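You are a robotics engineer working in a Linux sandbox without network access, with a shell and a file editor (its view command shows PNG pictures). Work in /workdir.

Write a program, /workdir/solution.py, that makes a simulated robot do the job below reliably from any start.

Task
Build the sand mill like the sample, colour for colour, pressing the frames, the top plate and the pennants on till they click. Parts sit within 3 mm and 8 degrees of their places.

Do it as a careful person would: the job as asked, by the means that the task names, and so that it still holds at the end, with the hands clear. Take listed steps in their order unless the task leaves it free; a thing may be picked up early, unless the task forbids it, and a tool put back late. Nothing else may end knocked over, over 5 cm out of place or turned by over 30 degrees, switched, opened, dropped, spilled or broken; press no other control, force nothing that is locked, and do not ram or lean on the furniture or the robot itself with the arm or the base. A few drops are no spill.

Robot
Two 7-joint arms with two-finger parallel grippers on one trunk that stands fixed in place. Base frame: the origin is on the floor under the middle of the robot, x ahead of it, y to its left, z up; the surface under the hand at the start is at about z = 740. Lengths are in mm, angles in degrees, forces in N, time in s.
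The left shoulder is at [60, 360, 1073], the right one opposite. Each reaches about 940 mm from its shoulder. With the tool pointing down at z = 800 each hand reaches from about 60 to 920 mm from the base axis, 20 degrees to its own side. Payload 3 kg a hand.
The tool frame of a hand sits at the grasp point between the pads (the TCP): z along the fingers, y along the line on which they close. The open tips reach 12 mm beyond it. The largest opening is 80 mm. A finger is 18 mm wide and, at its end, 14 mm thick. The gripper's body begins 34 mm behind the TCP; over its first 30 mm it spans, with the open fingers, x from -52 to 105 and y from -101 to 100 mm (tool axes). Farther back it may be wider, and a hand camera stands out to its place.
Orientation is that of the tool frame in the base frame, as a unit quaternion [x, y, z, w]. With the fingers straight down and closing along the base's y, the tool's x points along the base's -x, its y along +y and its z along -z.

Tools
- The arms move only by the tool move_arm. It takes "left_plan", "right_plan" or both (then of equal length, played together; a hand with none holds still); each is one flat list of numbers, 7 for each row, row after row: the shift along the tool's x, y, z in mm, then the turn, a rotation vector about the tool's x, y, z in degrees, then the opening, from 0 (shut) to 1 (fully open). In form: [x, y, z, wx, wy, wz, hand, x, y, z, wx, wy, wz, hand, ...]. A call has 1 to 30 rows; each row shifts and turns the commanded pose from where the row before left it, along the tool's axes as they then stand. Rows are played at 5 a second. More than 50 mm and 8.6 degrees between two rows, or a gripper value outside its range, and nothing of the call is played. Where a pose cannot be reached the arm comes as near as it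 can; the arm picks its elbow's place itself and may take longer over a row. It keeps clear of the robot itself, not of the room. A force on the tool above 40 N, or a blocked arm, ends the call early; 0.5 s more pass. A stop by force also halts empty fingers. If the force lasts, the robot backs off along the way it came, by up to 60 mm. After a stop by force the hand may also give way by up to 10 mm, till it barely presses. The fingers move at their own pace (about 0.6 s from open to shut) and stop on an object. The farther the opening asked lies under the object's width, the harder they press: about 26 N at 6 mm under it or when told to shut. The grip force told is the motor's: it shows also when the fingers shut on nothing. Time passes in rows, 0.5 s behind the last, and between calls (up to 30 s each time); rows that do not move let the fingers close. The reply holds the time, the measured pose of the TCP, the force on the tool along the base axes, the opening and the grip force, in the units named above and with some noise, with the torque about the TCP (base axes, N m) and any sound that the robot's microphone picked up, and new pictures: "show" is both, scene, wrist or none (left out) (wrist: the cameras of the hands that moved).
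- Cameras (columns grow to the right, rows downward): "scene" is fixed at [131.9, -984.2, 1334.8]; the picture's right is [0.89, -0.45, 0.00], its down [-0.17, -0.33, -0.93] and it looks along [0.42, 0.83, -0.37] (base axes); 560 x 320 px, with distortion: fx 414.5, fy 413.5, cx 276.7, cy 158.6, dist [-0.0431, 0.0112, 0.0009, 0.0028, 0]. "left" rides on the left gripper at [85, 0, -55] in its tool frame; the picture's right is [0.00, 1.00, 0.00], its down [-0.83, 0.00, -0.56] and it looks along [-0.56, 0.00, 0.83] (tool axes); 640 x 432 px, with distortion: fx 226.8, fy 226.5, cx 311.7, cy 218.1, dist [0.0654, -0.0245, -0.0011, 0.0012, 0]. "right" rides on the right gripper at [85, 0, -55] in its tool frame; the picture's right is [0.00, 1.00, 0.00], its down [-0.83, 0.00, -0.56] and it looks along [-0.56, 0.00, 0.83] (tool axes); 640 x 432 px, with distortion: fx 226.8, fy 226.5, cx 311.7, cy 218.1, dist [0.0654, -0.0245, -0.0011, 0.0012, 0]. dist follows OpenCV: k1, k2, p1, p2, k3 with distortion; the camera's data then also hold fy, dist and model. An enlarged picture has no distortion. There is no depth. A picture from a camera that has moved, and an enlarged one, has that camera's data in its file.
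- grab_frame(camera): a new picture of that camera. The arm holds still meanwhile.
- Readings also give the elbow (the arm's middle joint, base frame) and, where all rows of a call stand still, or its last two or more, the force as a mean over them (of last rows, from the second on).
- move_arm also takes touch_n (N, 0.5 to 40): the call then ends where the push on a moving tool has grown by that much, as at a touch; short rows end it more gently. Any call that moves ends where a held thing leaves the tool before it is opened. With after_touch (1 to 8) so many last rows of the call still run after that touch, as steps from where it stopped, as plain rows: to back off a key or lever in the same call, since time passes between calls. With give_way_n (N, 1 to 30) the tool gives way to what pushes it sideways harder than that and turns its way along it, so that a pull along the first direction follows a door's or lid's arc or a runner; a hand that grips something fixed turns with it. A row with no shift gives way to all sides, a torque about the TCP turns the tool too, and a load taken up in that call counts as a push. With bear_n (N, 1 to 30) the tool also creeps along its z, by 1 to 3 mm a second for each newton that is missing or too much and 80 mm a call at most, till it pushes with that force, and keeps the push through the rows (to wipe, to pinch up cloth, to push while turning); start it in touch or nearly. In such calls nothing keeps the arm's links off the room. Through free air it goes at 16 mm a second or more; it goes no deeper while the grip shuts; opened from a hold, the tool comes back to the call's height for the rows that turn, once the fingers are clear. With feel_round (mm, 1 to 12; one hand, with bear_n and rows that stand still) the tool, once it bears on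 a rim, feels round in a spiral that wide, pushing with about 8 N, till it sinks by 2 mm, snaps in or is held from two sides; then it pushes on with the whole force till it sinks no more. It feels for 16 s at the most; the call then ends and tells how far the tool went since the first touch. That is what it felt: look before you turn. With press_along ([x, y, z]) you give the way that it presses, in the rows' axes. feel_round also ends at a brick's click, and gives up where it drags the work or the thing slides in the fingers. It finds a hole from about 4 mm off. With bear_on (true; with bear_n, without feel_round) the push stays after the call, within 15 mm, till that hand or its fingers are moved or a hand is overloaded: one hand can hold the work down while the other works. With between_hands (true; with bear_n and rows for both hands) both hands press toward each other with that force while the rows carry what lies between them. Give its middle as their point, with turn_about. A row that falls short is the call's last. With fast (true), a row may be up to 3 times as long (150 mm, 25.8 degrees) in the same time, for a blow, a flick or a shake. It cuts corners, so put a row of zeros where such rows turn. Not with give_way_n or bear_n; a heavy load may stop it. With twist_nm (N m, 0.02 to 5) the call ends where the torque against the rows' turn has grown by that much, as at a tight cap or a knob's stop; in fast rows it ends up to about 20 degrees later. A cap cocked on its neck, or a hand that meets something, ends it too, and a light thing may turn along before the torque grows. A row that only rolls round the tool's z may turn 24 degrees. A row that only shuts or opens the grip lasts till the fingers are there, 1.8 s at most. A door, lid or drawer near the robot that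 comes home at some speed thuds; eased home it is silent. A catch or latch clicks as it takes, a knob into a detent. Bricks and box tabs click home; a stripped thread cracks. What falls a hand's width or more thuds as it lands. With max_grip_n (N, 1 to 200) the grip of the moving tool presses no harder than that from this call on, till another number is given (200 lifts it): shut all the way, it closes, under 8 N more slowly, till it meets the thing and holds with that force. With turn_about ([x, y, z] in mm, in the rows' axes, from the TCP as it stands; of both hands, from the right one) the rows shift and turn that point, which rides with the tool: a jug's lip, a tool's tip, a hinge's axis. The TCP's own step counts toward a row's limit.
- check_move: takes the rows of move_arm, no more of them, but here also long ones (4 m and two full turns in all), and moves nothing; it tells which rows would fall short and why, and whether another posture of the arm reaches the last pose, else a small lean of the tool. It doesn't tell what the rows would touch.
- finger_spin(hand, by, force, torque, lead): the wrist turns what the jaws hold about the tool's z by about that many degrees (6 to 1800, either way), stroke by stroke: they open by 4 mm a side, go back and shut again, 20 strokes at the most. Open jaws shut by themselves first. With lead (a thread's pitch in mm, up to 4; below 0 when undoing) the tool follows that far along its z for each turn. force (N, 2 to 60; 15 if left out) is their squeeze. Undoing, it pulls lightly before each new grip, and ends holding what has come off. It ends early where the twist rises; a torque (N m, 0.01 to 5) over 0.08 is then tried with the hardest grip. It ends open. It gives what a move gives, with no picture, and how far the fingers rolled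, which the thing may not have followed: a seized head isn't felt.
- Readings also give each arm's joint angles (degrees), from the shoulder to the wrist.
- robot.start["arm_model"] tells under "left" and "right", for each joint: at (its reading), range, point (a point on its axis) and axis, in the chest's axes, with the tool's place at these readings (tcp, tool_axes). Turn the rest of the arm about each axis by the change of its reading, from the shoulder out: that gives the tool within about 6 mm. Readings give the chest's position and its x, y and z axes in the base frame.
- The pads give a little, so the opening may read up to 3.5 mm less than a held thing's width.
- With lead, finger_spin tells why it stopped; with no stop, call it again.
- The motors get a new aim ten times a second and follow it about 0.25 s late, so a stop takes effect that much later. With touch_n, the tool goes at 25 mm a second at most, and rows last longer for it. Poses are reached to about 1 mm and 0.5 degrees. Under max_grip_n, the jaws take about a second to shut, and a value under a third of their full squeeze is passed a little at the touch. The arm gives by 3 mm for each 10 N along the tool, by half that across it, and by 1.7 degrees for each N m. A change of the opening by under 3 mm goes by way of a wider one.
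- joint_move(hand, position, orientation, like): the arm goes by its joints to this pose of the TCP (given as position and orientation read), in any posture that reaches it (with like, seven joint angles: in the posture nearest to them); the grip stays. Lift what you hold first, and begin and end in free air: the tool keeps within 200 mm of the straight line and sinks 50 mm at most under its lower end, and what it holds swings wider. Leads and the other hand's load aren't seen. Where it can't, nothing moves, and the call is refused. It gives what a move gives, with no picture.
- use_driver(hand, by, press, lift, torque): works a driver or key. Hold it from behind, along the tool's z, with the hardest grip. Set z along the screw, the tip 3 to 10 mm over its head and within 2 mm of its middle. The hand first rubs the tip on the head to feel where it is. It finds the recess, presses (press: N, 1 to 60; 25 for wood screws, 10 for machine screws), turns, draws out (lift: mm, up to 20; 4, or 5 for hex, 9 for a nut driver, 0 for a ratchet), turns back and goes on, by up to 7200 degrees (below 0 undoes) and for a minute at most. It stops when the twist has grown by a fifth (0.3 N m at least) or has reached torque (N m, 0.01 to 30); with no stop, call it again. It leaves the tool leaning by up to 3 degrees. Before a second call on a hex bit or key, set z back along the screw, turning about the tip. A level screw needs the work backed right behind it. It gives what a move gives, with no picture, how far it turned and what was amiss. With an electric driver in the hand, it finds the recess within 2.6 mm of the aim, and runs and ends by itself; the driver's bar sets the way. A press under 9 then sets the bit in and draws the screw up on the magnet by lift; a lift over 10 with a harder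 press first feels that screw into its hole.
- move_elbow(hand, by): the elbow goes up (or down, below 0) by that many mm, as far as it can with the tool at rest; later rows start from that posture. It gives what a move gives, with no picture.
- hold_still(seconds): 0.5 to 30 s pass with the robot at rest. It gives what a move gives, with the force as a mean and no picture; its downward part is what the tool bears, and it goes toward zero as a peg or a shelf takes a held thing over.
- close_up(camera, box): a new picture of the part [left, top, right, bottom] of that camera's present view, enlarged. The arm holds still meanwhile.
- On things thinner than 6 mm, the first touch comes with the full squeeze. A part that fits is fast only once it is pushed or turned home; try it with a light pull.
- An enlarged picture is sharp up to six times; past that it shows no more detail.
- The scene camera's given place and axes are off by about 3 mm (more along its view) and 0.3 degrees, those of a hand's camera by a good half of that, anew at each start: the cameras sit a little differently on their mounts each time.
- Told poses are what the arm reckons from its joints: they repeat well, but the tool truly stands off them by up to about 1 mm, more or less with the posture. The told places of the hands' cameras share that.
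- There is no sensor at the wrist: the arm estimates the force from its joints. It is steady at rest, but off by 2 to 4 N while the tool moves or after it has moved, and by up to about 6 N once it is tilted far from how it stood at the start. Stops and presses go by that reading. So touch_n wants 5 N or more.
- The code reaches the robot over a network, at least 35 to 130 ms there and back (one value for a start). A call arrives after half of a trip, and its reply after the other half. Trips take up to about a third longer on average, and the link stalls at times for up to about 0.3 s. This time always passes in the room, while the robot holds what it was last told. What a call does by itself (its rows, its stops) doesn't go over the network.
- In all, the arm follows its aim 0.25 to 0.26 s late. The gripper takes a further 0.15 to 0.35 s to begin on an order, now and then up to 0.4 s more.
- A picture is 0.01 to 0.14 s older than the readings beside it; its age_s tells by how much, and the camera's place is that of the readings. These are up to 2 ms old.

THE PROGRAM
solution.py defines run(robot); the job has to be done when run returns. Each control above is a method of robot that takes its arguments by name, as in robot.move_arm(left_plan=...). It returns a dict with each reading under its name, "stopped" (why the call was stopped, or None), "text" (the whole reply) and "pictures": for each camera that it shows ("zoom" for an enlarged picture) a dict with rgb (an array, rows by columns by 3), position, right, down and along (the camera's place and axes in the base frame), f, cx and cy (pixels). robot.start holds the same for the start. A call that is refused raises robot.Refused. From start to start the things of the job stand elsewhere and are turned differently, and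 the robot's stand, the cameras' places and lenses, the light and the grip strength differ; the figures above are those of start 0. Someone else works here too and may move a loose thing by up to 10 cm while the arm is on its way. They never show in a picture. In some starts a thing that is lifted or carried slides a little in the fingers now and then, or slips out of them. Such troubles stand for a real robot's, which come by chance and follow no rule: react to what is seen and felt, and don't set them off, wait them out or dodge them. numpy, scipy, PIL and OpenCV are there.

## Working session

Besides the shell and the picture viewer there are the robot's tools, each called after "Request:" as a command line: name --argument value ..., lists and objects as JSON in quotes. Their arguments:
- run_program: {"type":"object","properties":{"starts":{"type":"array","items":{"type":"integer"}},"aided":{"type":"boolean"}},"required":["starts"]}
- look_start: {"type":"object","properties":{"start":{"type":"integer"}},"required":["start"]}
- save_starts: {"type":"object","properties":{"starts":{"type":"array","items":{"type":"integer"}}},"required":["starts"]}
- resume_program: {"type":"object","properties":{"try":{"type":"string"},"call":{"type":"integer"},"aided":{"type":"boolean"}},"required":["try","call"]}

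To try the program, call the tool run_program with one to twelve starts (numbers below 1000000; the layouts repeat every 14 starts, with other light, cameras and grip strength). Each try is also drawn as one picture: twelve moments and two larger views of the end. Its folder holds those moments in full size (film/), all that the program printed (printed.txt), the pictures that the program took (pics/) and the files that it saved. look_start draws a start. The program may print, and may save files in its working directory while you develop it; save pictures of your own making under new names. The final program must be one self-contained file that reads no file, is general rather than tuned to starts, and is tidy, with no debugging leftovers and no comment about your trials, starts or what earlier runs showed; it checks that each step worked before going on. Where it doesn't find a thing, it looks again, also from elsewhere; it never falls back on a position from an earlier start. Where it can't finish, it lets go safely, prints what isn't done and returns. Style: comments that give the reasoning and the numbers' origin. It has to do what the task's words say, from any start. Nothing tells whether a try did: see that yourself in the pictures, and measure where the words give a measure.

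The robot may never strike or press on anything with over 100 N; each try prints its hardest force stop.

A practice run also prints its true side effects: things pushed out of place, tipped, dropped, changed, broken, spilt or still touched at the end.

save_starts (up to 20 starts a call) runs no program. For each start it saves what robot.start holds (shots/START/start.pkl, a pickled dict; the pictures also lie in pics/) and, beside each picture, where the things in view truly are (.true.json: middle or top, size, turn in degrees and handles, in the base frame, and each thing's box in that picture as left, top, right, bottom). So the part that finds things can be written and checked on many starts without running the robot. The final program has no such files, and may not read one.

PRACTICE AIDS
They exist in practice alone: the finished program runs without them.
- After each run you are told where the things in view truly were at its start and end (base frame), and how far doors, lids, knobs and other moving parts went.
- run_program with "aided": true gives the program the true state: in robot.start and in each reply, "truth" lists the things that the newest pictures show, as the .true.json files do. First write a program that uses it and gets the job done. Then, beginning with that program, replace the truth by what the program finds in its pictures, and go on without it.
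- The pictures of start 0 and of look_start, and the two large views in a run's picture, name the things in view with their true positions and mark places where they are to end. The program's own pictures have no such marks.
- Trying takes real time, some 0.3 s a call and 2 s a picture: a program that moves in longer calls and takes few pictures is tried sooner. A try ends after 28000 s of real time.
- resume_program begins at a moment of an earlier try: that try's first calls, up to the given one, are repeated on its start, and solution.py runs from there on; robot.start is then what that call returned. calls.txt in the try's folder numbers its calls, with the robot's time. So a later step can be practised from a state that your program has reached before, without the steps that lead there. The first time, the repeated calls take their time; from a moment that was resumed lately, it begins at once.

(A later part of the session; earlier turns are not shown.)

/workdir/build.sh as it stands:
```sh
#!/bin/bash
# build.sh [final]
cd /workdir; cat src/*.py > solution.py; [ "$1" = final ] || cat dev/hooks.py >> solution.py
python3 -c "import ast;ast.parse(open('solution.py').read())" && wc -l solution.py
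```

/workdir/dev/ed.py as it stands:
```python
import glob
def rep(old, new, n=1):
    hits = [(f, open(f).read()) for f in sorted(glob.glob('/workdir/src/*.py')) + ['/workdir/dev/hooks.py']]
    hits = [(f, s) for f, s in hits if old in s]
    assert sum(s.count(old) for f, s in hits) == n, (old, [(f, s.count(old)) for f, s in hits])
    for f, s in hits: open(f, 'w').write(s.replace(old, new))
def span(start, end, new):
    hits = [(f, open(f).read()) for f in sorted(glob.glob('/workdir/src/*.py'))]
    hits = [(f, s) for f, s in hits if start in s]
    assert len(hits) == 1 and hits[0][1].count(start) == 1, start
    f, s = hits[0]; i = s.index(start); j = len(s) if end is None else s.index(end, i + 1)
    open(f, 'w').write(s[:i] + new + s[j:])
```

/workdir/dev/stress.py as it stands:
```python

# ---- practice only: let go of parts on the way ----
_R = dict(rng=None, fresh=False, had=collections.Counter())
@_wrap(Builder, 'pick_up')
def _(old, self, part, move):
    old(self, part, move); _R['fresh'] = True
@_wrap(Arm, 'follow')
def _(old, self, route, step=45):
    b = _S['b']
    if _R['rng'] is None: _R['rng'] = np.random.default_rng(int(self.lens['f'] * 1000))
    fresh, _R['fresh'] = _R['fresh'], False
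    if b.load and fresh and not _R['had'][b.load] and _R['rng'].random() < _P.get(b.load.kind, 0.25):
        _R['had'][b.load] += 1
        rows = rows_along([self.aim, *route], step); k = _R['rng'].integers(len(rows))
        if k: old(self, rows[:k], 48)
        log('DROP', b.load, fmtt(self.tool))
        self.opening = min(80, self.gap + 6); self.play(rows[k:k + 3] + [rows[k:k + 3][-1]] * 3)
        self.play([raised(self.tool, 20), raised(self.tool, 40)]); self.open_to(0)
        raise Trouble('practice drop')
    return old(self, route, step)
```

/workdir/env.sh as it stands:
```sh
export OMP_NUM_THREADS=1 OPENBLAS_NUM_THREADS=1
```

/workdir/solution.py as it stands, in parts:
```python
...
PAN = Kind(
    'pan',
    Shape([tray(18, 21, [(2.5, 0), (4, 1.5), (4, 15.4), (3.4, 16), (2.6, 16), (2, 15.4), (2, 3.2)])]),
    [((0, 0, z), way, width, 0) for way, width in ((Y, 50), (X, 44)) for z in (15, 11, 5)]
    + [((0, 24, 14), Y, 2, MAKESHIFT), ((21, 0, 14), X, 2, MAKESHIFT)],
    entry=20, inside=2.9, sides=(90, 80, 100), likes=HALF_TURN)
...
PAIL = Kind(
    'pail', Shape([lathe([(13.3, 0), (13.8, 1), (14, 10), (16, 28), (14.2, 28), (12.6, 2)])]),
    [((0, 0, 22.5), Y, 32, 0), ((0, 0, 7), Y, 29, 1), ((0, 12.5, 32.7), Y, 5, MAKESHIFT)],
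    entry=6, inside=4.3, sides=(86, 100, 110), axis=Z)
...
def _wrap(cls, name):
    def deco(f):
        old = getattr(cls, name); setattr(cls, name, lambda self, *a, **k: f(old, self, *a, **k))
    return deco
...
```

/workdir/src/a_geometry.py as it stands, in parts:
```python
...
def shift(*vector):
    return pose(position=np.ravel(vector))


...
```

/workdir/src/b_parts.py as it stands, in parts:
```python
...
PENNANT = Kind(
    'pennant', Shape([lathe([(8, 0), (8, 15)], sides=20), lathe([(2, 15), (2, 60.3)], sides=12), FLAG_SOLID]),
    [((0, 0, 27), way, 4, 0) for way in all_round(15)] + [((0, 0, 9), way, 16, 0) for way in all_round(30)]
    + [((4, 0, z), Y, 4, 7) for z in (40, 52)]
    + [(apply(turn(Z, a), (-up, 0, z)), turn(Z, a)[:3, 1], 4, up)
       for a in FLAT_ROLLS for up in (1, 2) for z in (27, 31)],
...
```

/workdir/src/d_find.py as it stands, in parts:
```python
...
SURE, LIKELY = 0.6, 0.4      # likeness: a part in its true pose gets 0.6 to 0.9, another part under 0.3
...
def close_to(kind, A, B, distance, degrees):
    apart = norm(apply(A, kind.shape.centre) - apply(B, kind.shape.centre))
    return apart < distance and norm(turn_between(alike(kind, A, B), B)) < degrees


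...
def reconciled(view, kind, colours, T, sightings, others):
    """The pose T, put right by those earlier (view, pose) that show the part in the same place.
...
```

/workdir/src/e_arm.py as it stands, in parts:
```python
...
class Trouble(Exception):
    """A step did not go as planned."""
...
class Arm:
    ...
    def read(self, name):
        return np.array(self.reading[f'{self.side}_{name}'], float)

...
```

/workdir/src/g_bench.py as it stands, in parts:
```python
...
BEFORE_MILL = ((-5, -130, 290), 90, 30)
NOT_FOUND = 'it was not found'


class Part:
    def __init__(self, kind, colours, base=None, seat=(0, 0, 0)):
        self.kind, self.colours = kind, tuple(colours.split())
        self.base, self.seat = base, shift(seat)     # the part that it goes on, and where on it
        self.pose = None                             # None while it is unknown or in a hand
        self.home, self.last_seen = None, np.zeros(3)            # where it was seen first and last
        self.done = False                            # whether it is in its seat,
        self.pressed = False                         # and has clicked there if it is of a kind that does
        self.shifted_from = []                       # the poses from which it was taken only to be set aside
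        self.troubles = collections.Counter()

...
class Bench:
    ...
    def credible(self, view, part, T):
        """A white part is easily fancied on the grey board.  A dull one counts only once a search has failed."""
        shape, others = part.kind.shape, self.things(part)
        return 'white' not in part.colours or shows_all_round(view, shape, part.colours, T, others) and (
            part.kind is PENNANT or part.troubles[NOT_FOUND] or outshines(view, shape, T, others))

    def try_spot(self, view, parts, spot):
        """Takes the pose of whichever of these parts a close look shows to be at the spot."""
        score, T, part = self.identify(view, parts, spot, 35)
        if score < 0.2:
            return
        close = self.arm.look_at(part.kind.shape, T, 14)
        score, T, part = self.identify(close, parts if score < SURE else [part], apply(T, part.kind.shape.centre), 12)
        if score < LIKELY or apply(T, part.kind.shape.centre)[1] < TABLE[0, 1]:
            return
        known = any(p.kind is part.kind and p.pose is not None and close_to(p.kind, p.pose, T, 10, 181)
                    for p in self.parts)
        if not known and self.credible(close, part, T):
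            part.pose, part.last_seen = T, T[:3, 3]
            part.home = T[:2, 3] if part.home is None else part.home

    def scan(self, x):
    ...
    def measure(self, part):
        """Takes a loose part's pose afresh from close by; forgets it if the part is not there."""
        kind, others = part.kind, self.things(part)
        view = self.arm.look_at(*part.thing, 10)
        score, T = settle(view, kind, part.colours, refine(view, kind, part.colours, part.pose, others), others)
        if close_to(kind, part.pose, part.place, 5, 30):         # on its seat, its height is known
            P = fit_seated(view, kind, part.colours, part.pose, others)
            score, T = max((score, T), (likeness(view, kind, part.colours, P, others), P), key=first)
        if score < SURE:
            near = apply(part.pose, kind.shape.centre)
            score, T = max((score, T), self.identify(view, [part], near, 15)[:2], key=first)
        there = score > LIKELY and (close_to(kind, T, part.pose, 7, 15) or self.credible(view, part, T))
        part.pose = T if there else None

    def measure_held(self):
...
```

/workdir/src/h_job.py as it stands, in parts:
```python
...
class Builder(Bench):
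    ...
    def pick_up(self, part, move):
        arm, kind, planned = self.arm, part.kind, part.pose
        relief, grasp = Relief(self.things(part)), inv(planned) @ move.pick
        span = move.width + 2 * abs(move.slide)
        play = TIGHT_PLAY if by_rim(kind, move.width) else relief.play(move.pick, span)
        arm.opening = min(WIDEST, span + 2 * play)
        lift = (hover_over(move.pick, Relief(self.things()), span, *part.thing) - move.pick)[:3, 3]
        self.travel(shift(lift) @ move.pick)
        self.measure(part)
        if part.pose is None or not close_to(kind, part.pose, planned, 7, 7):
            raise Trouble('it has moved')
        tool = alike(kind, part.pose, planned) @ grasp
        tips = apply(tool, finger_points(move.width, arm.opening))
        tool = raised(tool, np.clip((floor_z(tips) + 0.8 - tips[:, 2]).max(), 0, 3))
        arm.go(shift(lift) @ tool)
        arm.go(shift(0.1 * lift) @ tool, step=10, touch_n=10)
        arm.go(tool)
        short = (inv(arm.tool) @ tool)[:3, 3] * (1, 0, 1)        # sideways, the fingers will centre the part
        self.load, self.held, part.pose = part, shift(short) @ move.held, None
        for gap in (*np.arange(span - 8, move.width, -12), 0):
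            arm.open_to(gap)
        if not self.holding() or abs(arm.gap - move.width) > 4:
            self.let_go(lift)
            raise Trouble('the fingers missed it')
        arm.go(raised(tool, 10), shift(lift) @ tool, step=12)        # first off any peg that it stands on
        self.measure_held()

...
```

```bash
cd /workdir && . ./env.sh && cat > /tmp/e.py <<'EOF'
exec(open('dev/ed.py').read())
rep("""NOT_FOUND = 'it was not found'
""", """NOT_FOUND, MOVED = 'it was not found', 'it has moved'
""")
rep("""        self.done = False                            # whether it is in its seat,
""", """        self.sightings = collections.deque(maxlen=3)             # (view, pose), since it was last in a hand
        self.done = False                            # whether it is in its seat,
""")
rep("""            part.pose, part.last_seen = T, T[:3, 3]
""", """            part.pose, part.last_seen = T, T[:3, 3]
            part.sightings.append((close, T))
""")
rep("""        there = score > LIKELY and (close_to(kind, T, part.pose, 7, 15) or self.credible(view, part, T))
        part.pose = T if there else None
""", """        if score <= LIKELY or not (close_to(kind, T, part.pose, 7, 15) or self.credible(view, part, T)):
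            part.pose = None
            return
        if part.troubles[MOVED] and kind is not PENNANT and not close_to(kind, T, part.pose, 3, 5):
            T = reconciled(view, kind, part.colours, T, part.sightings, others)      # it may only seem to move
        part.pose = T
        part.sightings.append((view, T))
""")
rep("""raise Trouble('it has moved')""", """raise Trouble(MOVED)""")
rep("""        self.load, self.held, part.pose = part, shift(short) @ move.held, None
""", """        self.load, self.held, part.pose = part, shift(short) @ move.held, None
        part.sightings.clear()
""")
EOF
python3 /tmp/e.py && ./build.sh final && python3 /tmp/unused.py; awk 'length>120' src/*.py; cat src/e_arm.py
```

```text
2435 solution.py
unused top ['run']
edges_seen 964 ['eye']
unused attrs []


# ----------------------------------------------------------------------------------------------
# The arms
# ----------------------------------------------------------------------------------------------

CAMERA = pose(np.array([(0, 1, 0), (-0.8271, 0, -0.5621), (-0.5621, 0, 0.8271)]).T, (85, 0, -55))
WIDEST = 80
WRIST_BACK, WRIST_ASIDE = 207, 88                    # the wrist's middle from the TCP, by the arm model
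ELBOW_REACH = 125                                    # how far the elbow's housing stands out to the side
FINGER = Shape([prism([(13, -40), (27, -40), (26, -20), (15, -3), (14, 12), (0, 12), (0, -4), (5, -5), (12.5, -17)],
                      -10, 10, axis=0)])
PALM = Shape([block((-20, 21), (-101, 101), (-60, -33.5))], spacing=20)
# The left gripper in its tool frame, as measured with the other hand's camera: palm, the box behind
# it, camera, camera rod, knob, cable and wrist.  The right gripper is its mirror image.
BODY = [np.array([[(18, -102, z), (middle, 0, z), (end, y, z), (-end, y, z), (-middle, 0, z), (-18, -102, z)]
                  for z, middle, end, y in ((-100, 31, 27, 97), (-34, 19, 18, 100))]),
        block((-52, -20), (-16, 16), (-83, -43)), apply(CAMERA, block((-13, 13), (-13, 13), (-24, 0))),
        prism([(-102, 28), (-92, 28), (-69, 84), (-80, 84)], -5, 5, axis=1),
        block((-35, 35), (0, 89), (-143, -102)), block((-6, 6), (-104, 0), (-126, -82)),
        lathe([(45, -165), (45, -95)], sides=12)]
BODY_POINTS = surface_points(triangles_of(BODY), 8)


class Trouble(Exception):
    """A step did not go as planned."""


class Touch(Trouble):
    """The hand, or what it holds, has met something."""


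def hand_pose(position, yaw, lean=0):
    """Fingers down, the camera looking towards `yaw`; a lean points the fingers that way, too."""
    return shift(position) @ turn(Z, yaw) @ turn(Y, 180 - lean)


def raised(T, height):
    return shift(0, 0, height) @ T


def between(A, B, step, degrees):
    """Poses from after A up to B, at most so far apart."""
    count = int(max(norm(B[:3, 3] - A[:3, 3]) / step, norm(turn_between(A, B)) / degrees)) + 1
    return [blend(A, B, (k + 1) / count) for k in range(count)]


def rows_along(poses, step):
    return [T for A, B in zip(poses, poses[1:]) if not np.allclose(A, B, atol=1e-3)
            for T in between(A, B, step, 8)] or poses[:1]


def plan_rows(poses, gap):
    return [float(number) for A, B in zip(poses, poses[1:])
            for number in (*(inv(A) @ B)[:3, 3], *turn_between(A, B), min(1, gap / WIDEST))]


class PadEdges:
    """Those edges of the black pads that the hand's camera sees, in the form that `fit` takes."""

    def __init__(self, gap):
        lines = np.array([[(9, 9.45, -3.6), (9, 9.45, 8.2)], [(9, 3, 9.7), (9, 8.7, 9.7)],
                          [(-9, 2, -5.1), (-9, 5.5, -5.1)]]) + (0, gap / 2, 0)
        lines = np.vstack([lines, lines * (1, -1, 1)])
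        self.edge = np.vstack([np.linspace(a, b, 20) for a, b in lines])
        self.tangent = np.repeat(unit(lines[:, 1] - lines[:, 0]), 20, axis=0)
        self.length, self.centre = np.ones(len(self.edge)), np.zeros(3)

    def edges_seen(self, eye):
        return np.arange(len(self.edge)), True


class Arm:
    """One arm with its gripper and camera.  All poses are in the work frame."""

    def __init__(self, robot, side, work):
        self.robot, self.side, self.work = robot, side, work
        self.reading = dict(robot.start)
        self.lens = robot.start['pictures'][side]
        self.mount, self.gains = CAMERA, np.ones(3)
        self.mirror = 1 if side == 'left' else -1
        self.body = BODY_POINTS * (1, self.mirror, 1)
        self.aim, self.opening = self.tool, WIDEST   # what the arm was last told
        self.heard = ''                              # all sounds so far
        model = robot.start['arm_model'][side]
        self.shoulder_in_base = np.add(robot.start['chest position'], model['point'][1])
        # The arms mirror each other, so their last joints count in opposite senses.
        sense = -np.sign(np.dot(model['axis'][6], model['tool_axes'][2]))
        self.twist_range = sorted(sense * np.array(model['range'][6]))
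        self.easy_joints = list(model['at'])

    def read(self, name):
        return np.array(self.reading[f'{self.side}_{name}'], float)

    @property
    def tool(self):
        rotation = Rotation.from_quat(self.read('orientation')).as_matrix()
        return inv(self.work) @ pose(rotation, self.read('position'))

    @property
    def gap(self):
        return float(self.read('finger_gap'))

    @property
    def lag(self):
        """How far the tool is held up over its aim: 1 mm for about 2 N, and steadier than the told force."""
        return (self.tool - self.aim)[2, 3]

    @property
    def flipped(self):
        """Passing through nearly straight, the wrist may roll over to the forearm's other side."""
        return abs(self.read('joint angles')[4]) > 90

    @property
    def shoulder(self):
        return apply(inv(self.work), self.shoulder_in_base)

    @property
    def rest(self):
        """A pose close before the shoulder, where the hand is out of the other arm's way."""
        return inv(self.work) @ hand_pose(self.shoulder_in_base * (1, 0.95, 1) + (210, 0, 7), 0)

    # Reach

    def lowest_at(self, positions):
        """Near the shoulder the hand stays as high as at rest, since the elbow folds no farther."""
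        return self.rest[2, 3] - 350 * ramp(norm((positions - self.shoulder)[:, :2]), 290, 430)

    def forearm(self, wrists):
        """Its direction with the elbow on top.  By the arm model, the upper arm is 327 and the forearm
        393 mm long, and the forearm's axis misses the elbow by 12 degrees."""
        span, outward = norm(wrists - self.shoulder)[..., None], unit(wrists - self.shoulder)
        dip = np.arccos(np.clip((span ** 2 + 393 ** 2 - 327 ** 2) / (2 * span * 393), -1, 1)) + np.radians(12)
        return outward * np.cos(dip) - unit(square_to(Z, outward)) * np.sin(dip)

    def inward(self, positions, axes):
        """The side of the tool's axis on which the wrist sits: about where the forearm comes from.

        Where the wrist is nearly straight, the arm rather swings its elbow and keeps to the shoulder's side.
        """
        flanges = positions - WRIST_BACK * axes
        back = unit(square_to((self.shoulder - flanges) * (1, 1, 0), axes))
        return unit(0.6 * back - square_to(self.forearm(flanges + WRIST_ASIDE * back), axes))

    def twist(self, tools):
        """About the last joint's angle in these poses, anticlockwise as seen from above."""
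        inward = self.inward(tools[..., :3, 3], tools[..., :3, 2])
        x, y = (dot(tools[..., :3, k], inward) for k in (0, 1))
        middle = np.mean(self.twist_range)
        return middle + wrap(np.degrees(np.arctan2(y, x)) - middle)

    def posture(self, tools):
        """How awkward each pose is (infinite if out of reach), and points along wrist and forearm.

        The last two points are where the wrist's hub gets to if the elbow has drifted either way.
        """
        axes = tools[:, :3, 2]
        inward = self.inward(tools[:, :3, 3], axes)
        sideways = self.mirror * np.cross(inward, axes)          # the forearm holds the wrist from this side
        flange = tools[:, :3, 3] - WRIST_BACK * axes
        wrist = flange + WRIST_ASIDE * inward
        span, forearm = norm(wrist - self.shoulder), self.forearm(wrist)
        back = unit(square_to((self.shoulder - flange) * (1, 1, 0), axes))
        bend = np.degrees(np.arcsin(-dot(forearm, back)))
        spare = np.ptp(self.twist_range) / 2 - np.abs(self.twist(tools) - np.mean(self.twist_range))
        cost = (4 * ramp(span, 680, 712) ** 2 + 2 * ramp(spare, 35, 8) + ramp(spare, 160, 0) / 2
                + 4 * ramp(dot(inward, back), 0.87, 0.5) + 4 * ramp(bend, 15, -24))
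        cost[(span > 712) | (spare < 8) | (bend < -24)] = np.inf
        links = [flange, wrist, wrist - 90 * forearm, wrist - 200 * forearm, wrist - 90 * forearm + 70 * sideways]
        hubs = [wrist + 85 * sideways + k * (inward - sideways) for k in (0, -28, 28)]
        return cost, np.stack(links + hubs, axis=1)

    def way(self, A, B):
        """Poses from after A to B on a straight line, turning the way that the last joint allows."""
        twists = self.twist(A), self.twist(B)
        count = int(max(abs(twists[1] - twists[0]), angle(A[:3, 2], B[:3, 2])) / 40) + 1
        poses = []
        for share in np.arange(1, count) / count:
            position, axis = ((A + share * (B - A))[:3, k] for k in (3, 2))
            axis = unit(axis)
            x = apply(turn(axis, -np.interp(share, (0, 1), twists)), self.inward(position, axis))
            poses.append(pose(np.c_[x, np.cross(axis, x), axis], position))
        return poses + [B]

    def short_at(self, poses):
        """Asks the robot about a run of poses; gives the index of the first that it cannot reach."""
        rows = plan_rows([self.aim] + poses[:30], self.opening)
        try:
            text = self.robot.check_move(**{f'{self.side}_plan': rows})['text']
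        except self.robot.Refused:
            return None
        short = re.search(r'fall short: row (\d+)', text)
        return int(short[1]) - 1 if short else None

    # Moving

    def take(self, reply):
        self.reading.update(reply)
        self.heard += str(reply.get('heard') or '')

    def play(self, poses, **options):
        """Moves through the poses, one to a row.  Gives the reason if it ended early."""
        for k in range(0, len(poses), 30):
            rows = plan_rows([self.aim] + poses[k:k + 30], self.opening)
            reply = self.robot.move_arm(**{f'{self.side}_plan': rows}, **options)
            self.take(reply)
            if reply['stopped'] or 'out of reach' in reply['text']:
                self.aim = self.tool
                return reply['stopped'] or 'out of reach'
            self.aim = poses[k:k + 30][-1]
        return None

    def go(self, *poses, step=40, **options):
        """Moves through free air, easing into the last pose."""
        rows = rows_along([self.aim, *poses], step)
        rows[-1:] = between(([self.aim] + rows)[-2], rows[-1], 20, 4)
        ended = self.play(rows, **options)
        if ended:
            raise (Touch if 'force' in ended else Trouble)(ended)
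        self.aim = self.tool                         # so that small errors do not add up

    def nudge(self, *vector):
        """Shifts the aim while in touch with something; the arm then acts as a spring."""
        ended = self.play([shift(*vector) @ self.aim])
        if ended:
            raise Trouble(ended)

    def open_to(self, gap):
        self.opening = min(gap, WIDEST)
        ended = self.play([self.aim] * 2)
        if ended:
            raise Trouble(ended)

    def raise_elbow(self):
        """The elbow drifts aside from move to move, but the room for the arm is reckoned with it on top."""
        outward = apply(self.work @ self.tool, -WRIST_BACK * Z) - self.shoulder_in_base
        if abs((self.read('elbow') - self.shoulder_in_base) @ unit(np.cross(outward, Z))) > 55:
            self.take(self.robot.move_elbow(hand=self.side, by=200))
            self.aim = self.tool

    def follow(self, route, step=45):
        """Goes along a route in stages, so short that the elbow cannot drift to the wall in one.

        It drifts by up to 15 mm a row, or 45 mm with the wrist nearly straight.
        """
        rows = rows_along([self.aim, *route], step)
        while rows:
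            room = WALL_Y - ELBOW_REACH - apply(inv(self.work), self.read('elbow'))[1]
            count = int(np.clip(room / np.interp(self.read('joint angles')[5], (20, 60), (45, 15)), 1, 12))
            self.go(*rows[:count], step=48)
            self.raise_elbow()
            rows = rows[count:]

    def unwind(self):
        """Frees a flipped wrist: straight up, then by the joints to the rest pose."""
        self.play(between(self.tool, raised(self.tool, (self.rest - self.tool)[2, 3]), 40, 8))
        rest = self.work @ self.rest
        try:
            self.take(self.robot.joint_move(hand=self.side, position=rest[:3, 3].tolist(), like=self.easy_joints,
                                            orientation=Rotation.from_matrix(rest[:3, :3]).as_quat().tolist()))
        except self.robot.Refused:
            raise Trouble('the wrist is locked') from None
        self.aim = self.tool

    def wait(self, seconds):
        self.take(self.robot.hold_still(seconds=seconds))

    # Looking

    def look(self, points):
        """An enlarged picture of the part of the camera's view in which these points lie."""
        tool = self.tool
        seen = apply(inv(tool @ self.mount), points)
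        flat = np.clip(seen[:, :2] / np.maximum(seen[:, 2:], 10), -1.4, 1.4)
        k1, k2 = self.lens.get('dist', (0, 0))[:2]
        flat *= np.polyval((k2, k1, 1), norm(flat) ** 2)[:, None]
        pixels = flat * self.lens['f'] + (self.lens['cx'], self.lens['cy'])
        size = np.array(self.lens['rgb'].shape[1::-1])
        half = np.clip(np.ptp(pixels, axis=0), size / 6, size) / 2     # sharp up to six times
        middle = np.clip((pixels.min(axis=0) + pixels.max(axis=0)) / 2, half, size - half)
        box = [int(v) for v in (*(middle - half), *(middle + half))]
        reply = self.robot.close_up(camera=self.side, box=box)
        self.take(reply)
        hand = [(FINGER, tool @ turn(Z, a) @ shift(0, self.gap / 2, 0)) for a in (0, 180)]
        return View(reply['pictures']['zoom'], tool @ self.mount, self.gains, hand + [(PALM, tool)])

    def look_at(self, shape, T, margin):
        corners = apply(T, shape.hull)
        return self.look(np.vstack([corners + margin * s * axis for s in SIDES for axis in (X, Y, Z)]))

    def calibrate(self):
        """The camera sits up to 3 mm off its stated place; the pads in its picture tell by how much."""
        pads, tool = PadEdges(self.gap), self.tool
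        view = self.look(apply(tool, np.vstack([pads.edge * 1.15 + 6 * s * Z for s in SIDES])))
        view.hand = []
        seen = fit(view, pads, ('black',), tool, (), (3, 3, 3, 0.001, 0.001, 0.001),
                   (6, 5, 3, 2, 1.2, 0.8, 0.5))
        error = (inv(tool) @ seen)[:3, 3]
        if support(view, pads, ('black',), seen) > 0.5:
            self.mount = shift(-error) @ self.mount

    def balance(self):
        """Takes out the camera's colour cast by the grey of the board."""
        view = self.look_at(BOARDS, pose(), 0)
        board = view.rgb[view.outline([(BOARDS, pose())]) > 0]
        if len(board) > 5000:
            grey = np.median(board, axis=0) / BOARD_GREY
            self.gains = np.clip(self.gains * grey.mean() / grey, 0.75, 1.3)
```

```bash
cd /workdir && ls runs | tail -12; grep -l "it has moved" runs/046*/log.txt | xargs grep -c "purple pail: it has moved"
```

```text
043_start210
043_start211
044_start208
045_start208
046_start0
046_start1
046_start2
046_start3
046_start4
046_start5
046_start6
046_start7
runs/046_start0/log.txt:4
runs/046_start1/log.txt:1
runs/046_start2/log.txt:0
runs/046_start3/log.txt:2
```

```bash
cd /workdir && ls runs/045_start208 | grep -v "^v" ; ls dev; grep -n "pail\|DROP" runs/046_start0/log.txt | head -40 | cut -c1-200
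```

```text
calls.txt
film
film.png
joints.pkl
log.txt
pics
printed.txt
solution.py
base.py
bias.py
e1.py
e2.py
e3.py
e4.py
e5.py
early.py
ed.py
ehead.py
evset.py
final.py
fing.py
fing2.py
flagev.py
flags.pkl
flagset.py
flagshow.py
footfit.py
heldev.py
heldstat.py
hooks.py
joints.py
kin.py
l.sh
layouts.py
lg.sh
lib.py
mc.py
mc2.py
measure.py
miss.sh
mkset.py
mont.py
ortho.py
pen.py
pensum.py
plan2.sh
rbuild.sh
recon.py
refit.py
refit2.py
refit3.py
runlib.py
set.pkl
sheet.py
show.py
showset.py
sim.py
stress.py
sum.sh
t.py
tfind.py
tplan.py
tzoom.py
whiteev.py
whiteset.py
x1.py
xbuild.sh
xhead.py
9:[14s c22 p17]   identify [ 111. -148.   15.] 35 -> purple pail 0.60 [ 110.2 -136.1   -5.3] y30.9 t29.1 err[-0.4 -0.2 -0. ] 0.8s
10:[14s c23 p18]   identify [ 110. -143.    7.] 12 -> purple pail 0.65 [ 110.5 -136.5   -5.4] y1.3 t28.0 err[-0.3 -0.4 -0.1] 0.4s
30:[74s c35 p27]   measure purple pail [ 111.1 -138.1   -5.3] y-7.4 t28.5 moved[ 0.6 -1.7  0.1] s0.64 err[ 0.5 -2.2 -0. ]
46:[131s c78 p36] MOVE purple pail seat left cost 2.0 w32 s0 [ 111. -150.   18.] yaw-59 pitch-5 roll14 -> [41. -1. 30.] yaw30 pitch20 roll-0
47:[135s c80 p37]   measure purple pail [ 110.5 -135.2   -5.4] y-7.5 t29.1 moved[-0.6  2.9 -0. ] s0.78 err[-0.2  0.6 -0.1]
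49:[146s c88 p38] DROP purple pail [ 52. -30.  70.] yaw13 pitch17 roll6
50:[150s c91 p38] !! purple pail: practice drop
51:[159s c97 p39]   identify [ 69. -13.  15.] 35 -> purple pail 0.69 [ 56.8 -26.2  32.3] y-16.4 t144.6 err[ 5.4  5.3 -2.1] 1.0s
52:[159s c98 p40]   identify [ 58. -18.  21.] 12 -> purple pail 0.52 [ 59.8 -13.2   4.8] y-4.4 t22.0 err[ 5.6  5.4 -5.2] 0.6s
54:[187s c114 p43] MOVE purple pail seat right cost 1.9 w32 s0 [ 56. -22.  29.] yaw-113 pitch-12 roll0 -> [43. -1. 31.] yaw180 pitch10 roll0
55:[196s c118 p44]   identify [ 58. -18.  18.] 15 -> purple pail 0.53 [ 49.2 -22.4   4.8] y-2.6 t21.5 err[-0.4 -3.4 -5.2] 1.2s
56:[196s c118 p44]   measure purple pail [ 49.2 -22.4   4.8] y-2.6 t21.5 moved[-10.6  -9.2  -0. ] s0.53 err[-0.4 -3.4 -5.2]
57:[196s c118 p44] !! purple pail: it has moved
58:[208s c125 p46]   identify [ 52. -27.  18.] 15 -> purple pail 0.53 [ 56.7 -30.5  31.7] y-22.8 t140.7 err[ 5.7  1.8 -2.1] 0.8s
59:[208s c125 p46]   measure purple pail [ 56.7 -30.5  31.7] y-22.8 t140.7 moved[ 7.5 -8.1 26.9] s0.53 err[ 5.7  1.8 -2.1]
65:[245s c142 p53] MOVE purple pail ASIDE right cost 27.5 w29 s0 [ 57. -25.  30.] yaw-97 pitch11 roll0 -> [  30. -106.   17.] yaw-120 pitch-44 roll0
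66:[255s c147 p54]   identify [ 58. -22.  21.] 15 -> purple pail 0.60 [ 49.6 -17.9  10.1] y-14.0 t22.8 err[0.1 0.8 0. ] 0.3s
67:[255s c147 p54]   measure purple pail [ 49.6 -17.9  10.1] y-14.0 t22.8 moved[ -7.1  12.6 -21.6] s0.66 err[0.1 0.8 0. ]
68:[255s c147 p54] !! purple pail: it has moved
69:[269s c155 p56]   identify [ 52. -23.  23.] 15 -> purple pail 0.58 [ 56.3 -30.1  32.4] y-12.8 t143.3 err[ 6.1  1.6 -1.9] 0.6s
70:[269s c155 p56]   measure purple pail [ 56.3 -30.1  32.4] y-12.8 t143.3 moved[  6.7 -12.1  22.2] s0.58 err[ 6.1  1.6 -1.9]
72:[305s c168 p59] MOVE purple pail ASIDE right cost 27.6 w29 s0 [ 57. -26.  30.] yaw77 pitch-3 roll0 -> [ 39. -91.  25.] yaw-120 pitch30 roll0
73:[312s c171 p60]   identify [ 58. -22.  21.] 15 -> purple pail 0.62 [ 52.5 -32.3  39.2] y-103.8 t140.9 err[ 3.5 -0.6  5.3] 0.9s
74:[312s c171 p60]   measure purple pail [ 52.5 -32.3  39.2] y-103.8 t140.9 moved[-3.8 -2.3  6.8] s0.68 err[ 3.5 -0.6  5.3]
75:[312s c171 p60] !! purple pail: it has moved
78:[353s c188 p65] MOVE purple pail ASIDE right cost 27.1 w29 s0 [ 55. -28.  37.] yaw59 pitch-12 roll9 -> [ 39. -91.  26.] yaw-120 pitch20 roll0
79:[359s c191 p66]   identify [ 56. -24.  28.] 15 -> purple pail 0.70 [ 53.3 -14.    5.6] y11.2 t26.7 err[ 2.2  3.3 -4.9] 0.3s
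80:[359s c191 p66]   measure purple pail [ 53.3 -14.    5.6] y11.2 t26.7 moved[  0.9  18.3 -33.5] s0.70 err[ 2.2  3.3 -4.9]
81:[359s c191 p66] !! purple pail: it has moved
103:[464s c275 p84] DROP yellow wheel [-230.    2.   78.] yaw90 pitch-0 roll-0
147:[712s c480 p114] DROP orange wheel [ 15. -68. 255.] yaw60 pitch0 roll0
151:[723s c489 p116]   measure purple pail None  
154:[723s c490 p117]   identify [103.  27.  15.] 35 -> purple pail 0.68 [108.6  12.5  13.6] y10.8 t84.7 err[ 0.5 -0.2 -0.1] 0.9s
155:[723s c491 p118]   identify [106.  26.  15.] 12 -> purple pail 0.62 [108.1  12.5  15.4] y12.0 t87.4 err[ 0.1 -0.2  1. ] 0.9s
190:[938s c660 p143] DROP red pennant [ 170. -147.   71.] yaw82 pitch0 roll-0
194:[964s c675 p147]   measure purple pail [107.6  10.   14.7] y12.8 t86.9 moved[-0.5 -2.5 -0.7] s0.71 err[-0.4 -2.6  0.4]
217:[1088s c767 p162] !! Not done: the purple pail is not in its place
```

```bash
cd /workdir && tail -2 runs/046_start0/solution.py; ./build.sh; cat dev/stress.py >> solution.py; cat >> solution.py <<'EOF'
_P = {PAN: 0, PAIL: 1}
@_wrap(Builder, 'next_part')
def _(old, self):
    p = old(self)
    return p if p and p.kind in (PAN, PAIL) else None
EOF
```

```text
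    return old(self, route, step)
_P = {PENNANT: .45, PLATE: .5, HOPPER: .5, SIEVE: .5, PAN: .4, PAIL: .4}
2529 solution.py
```

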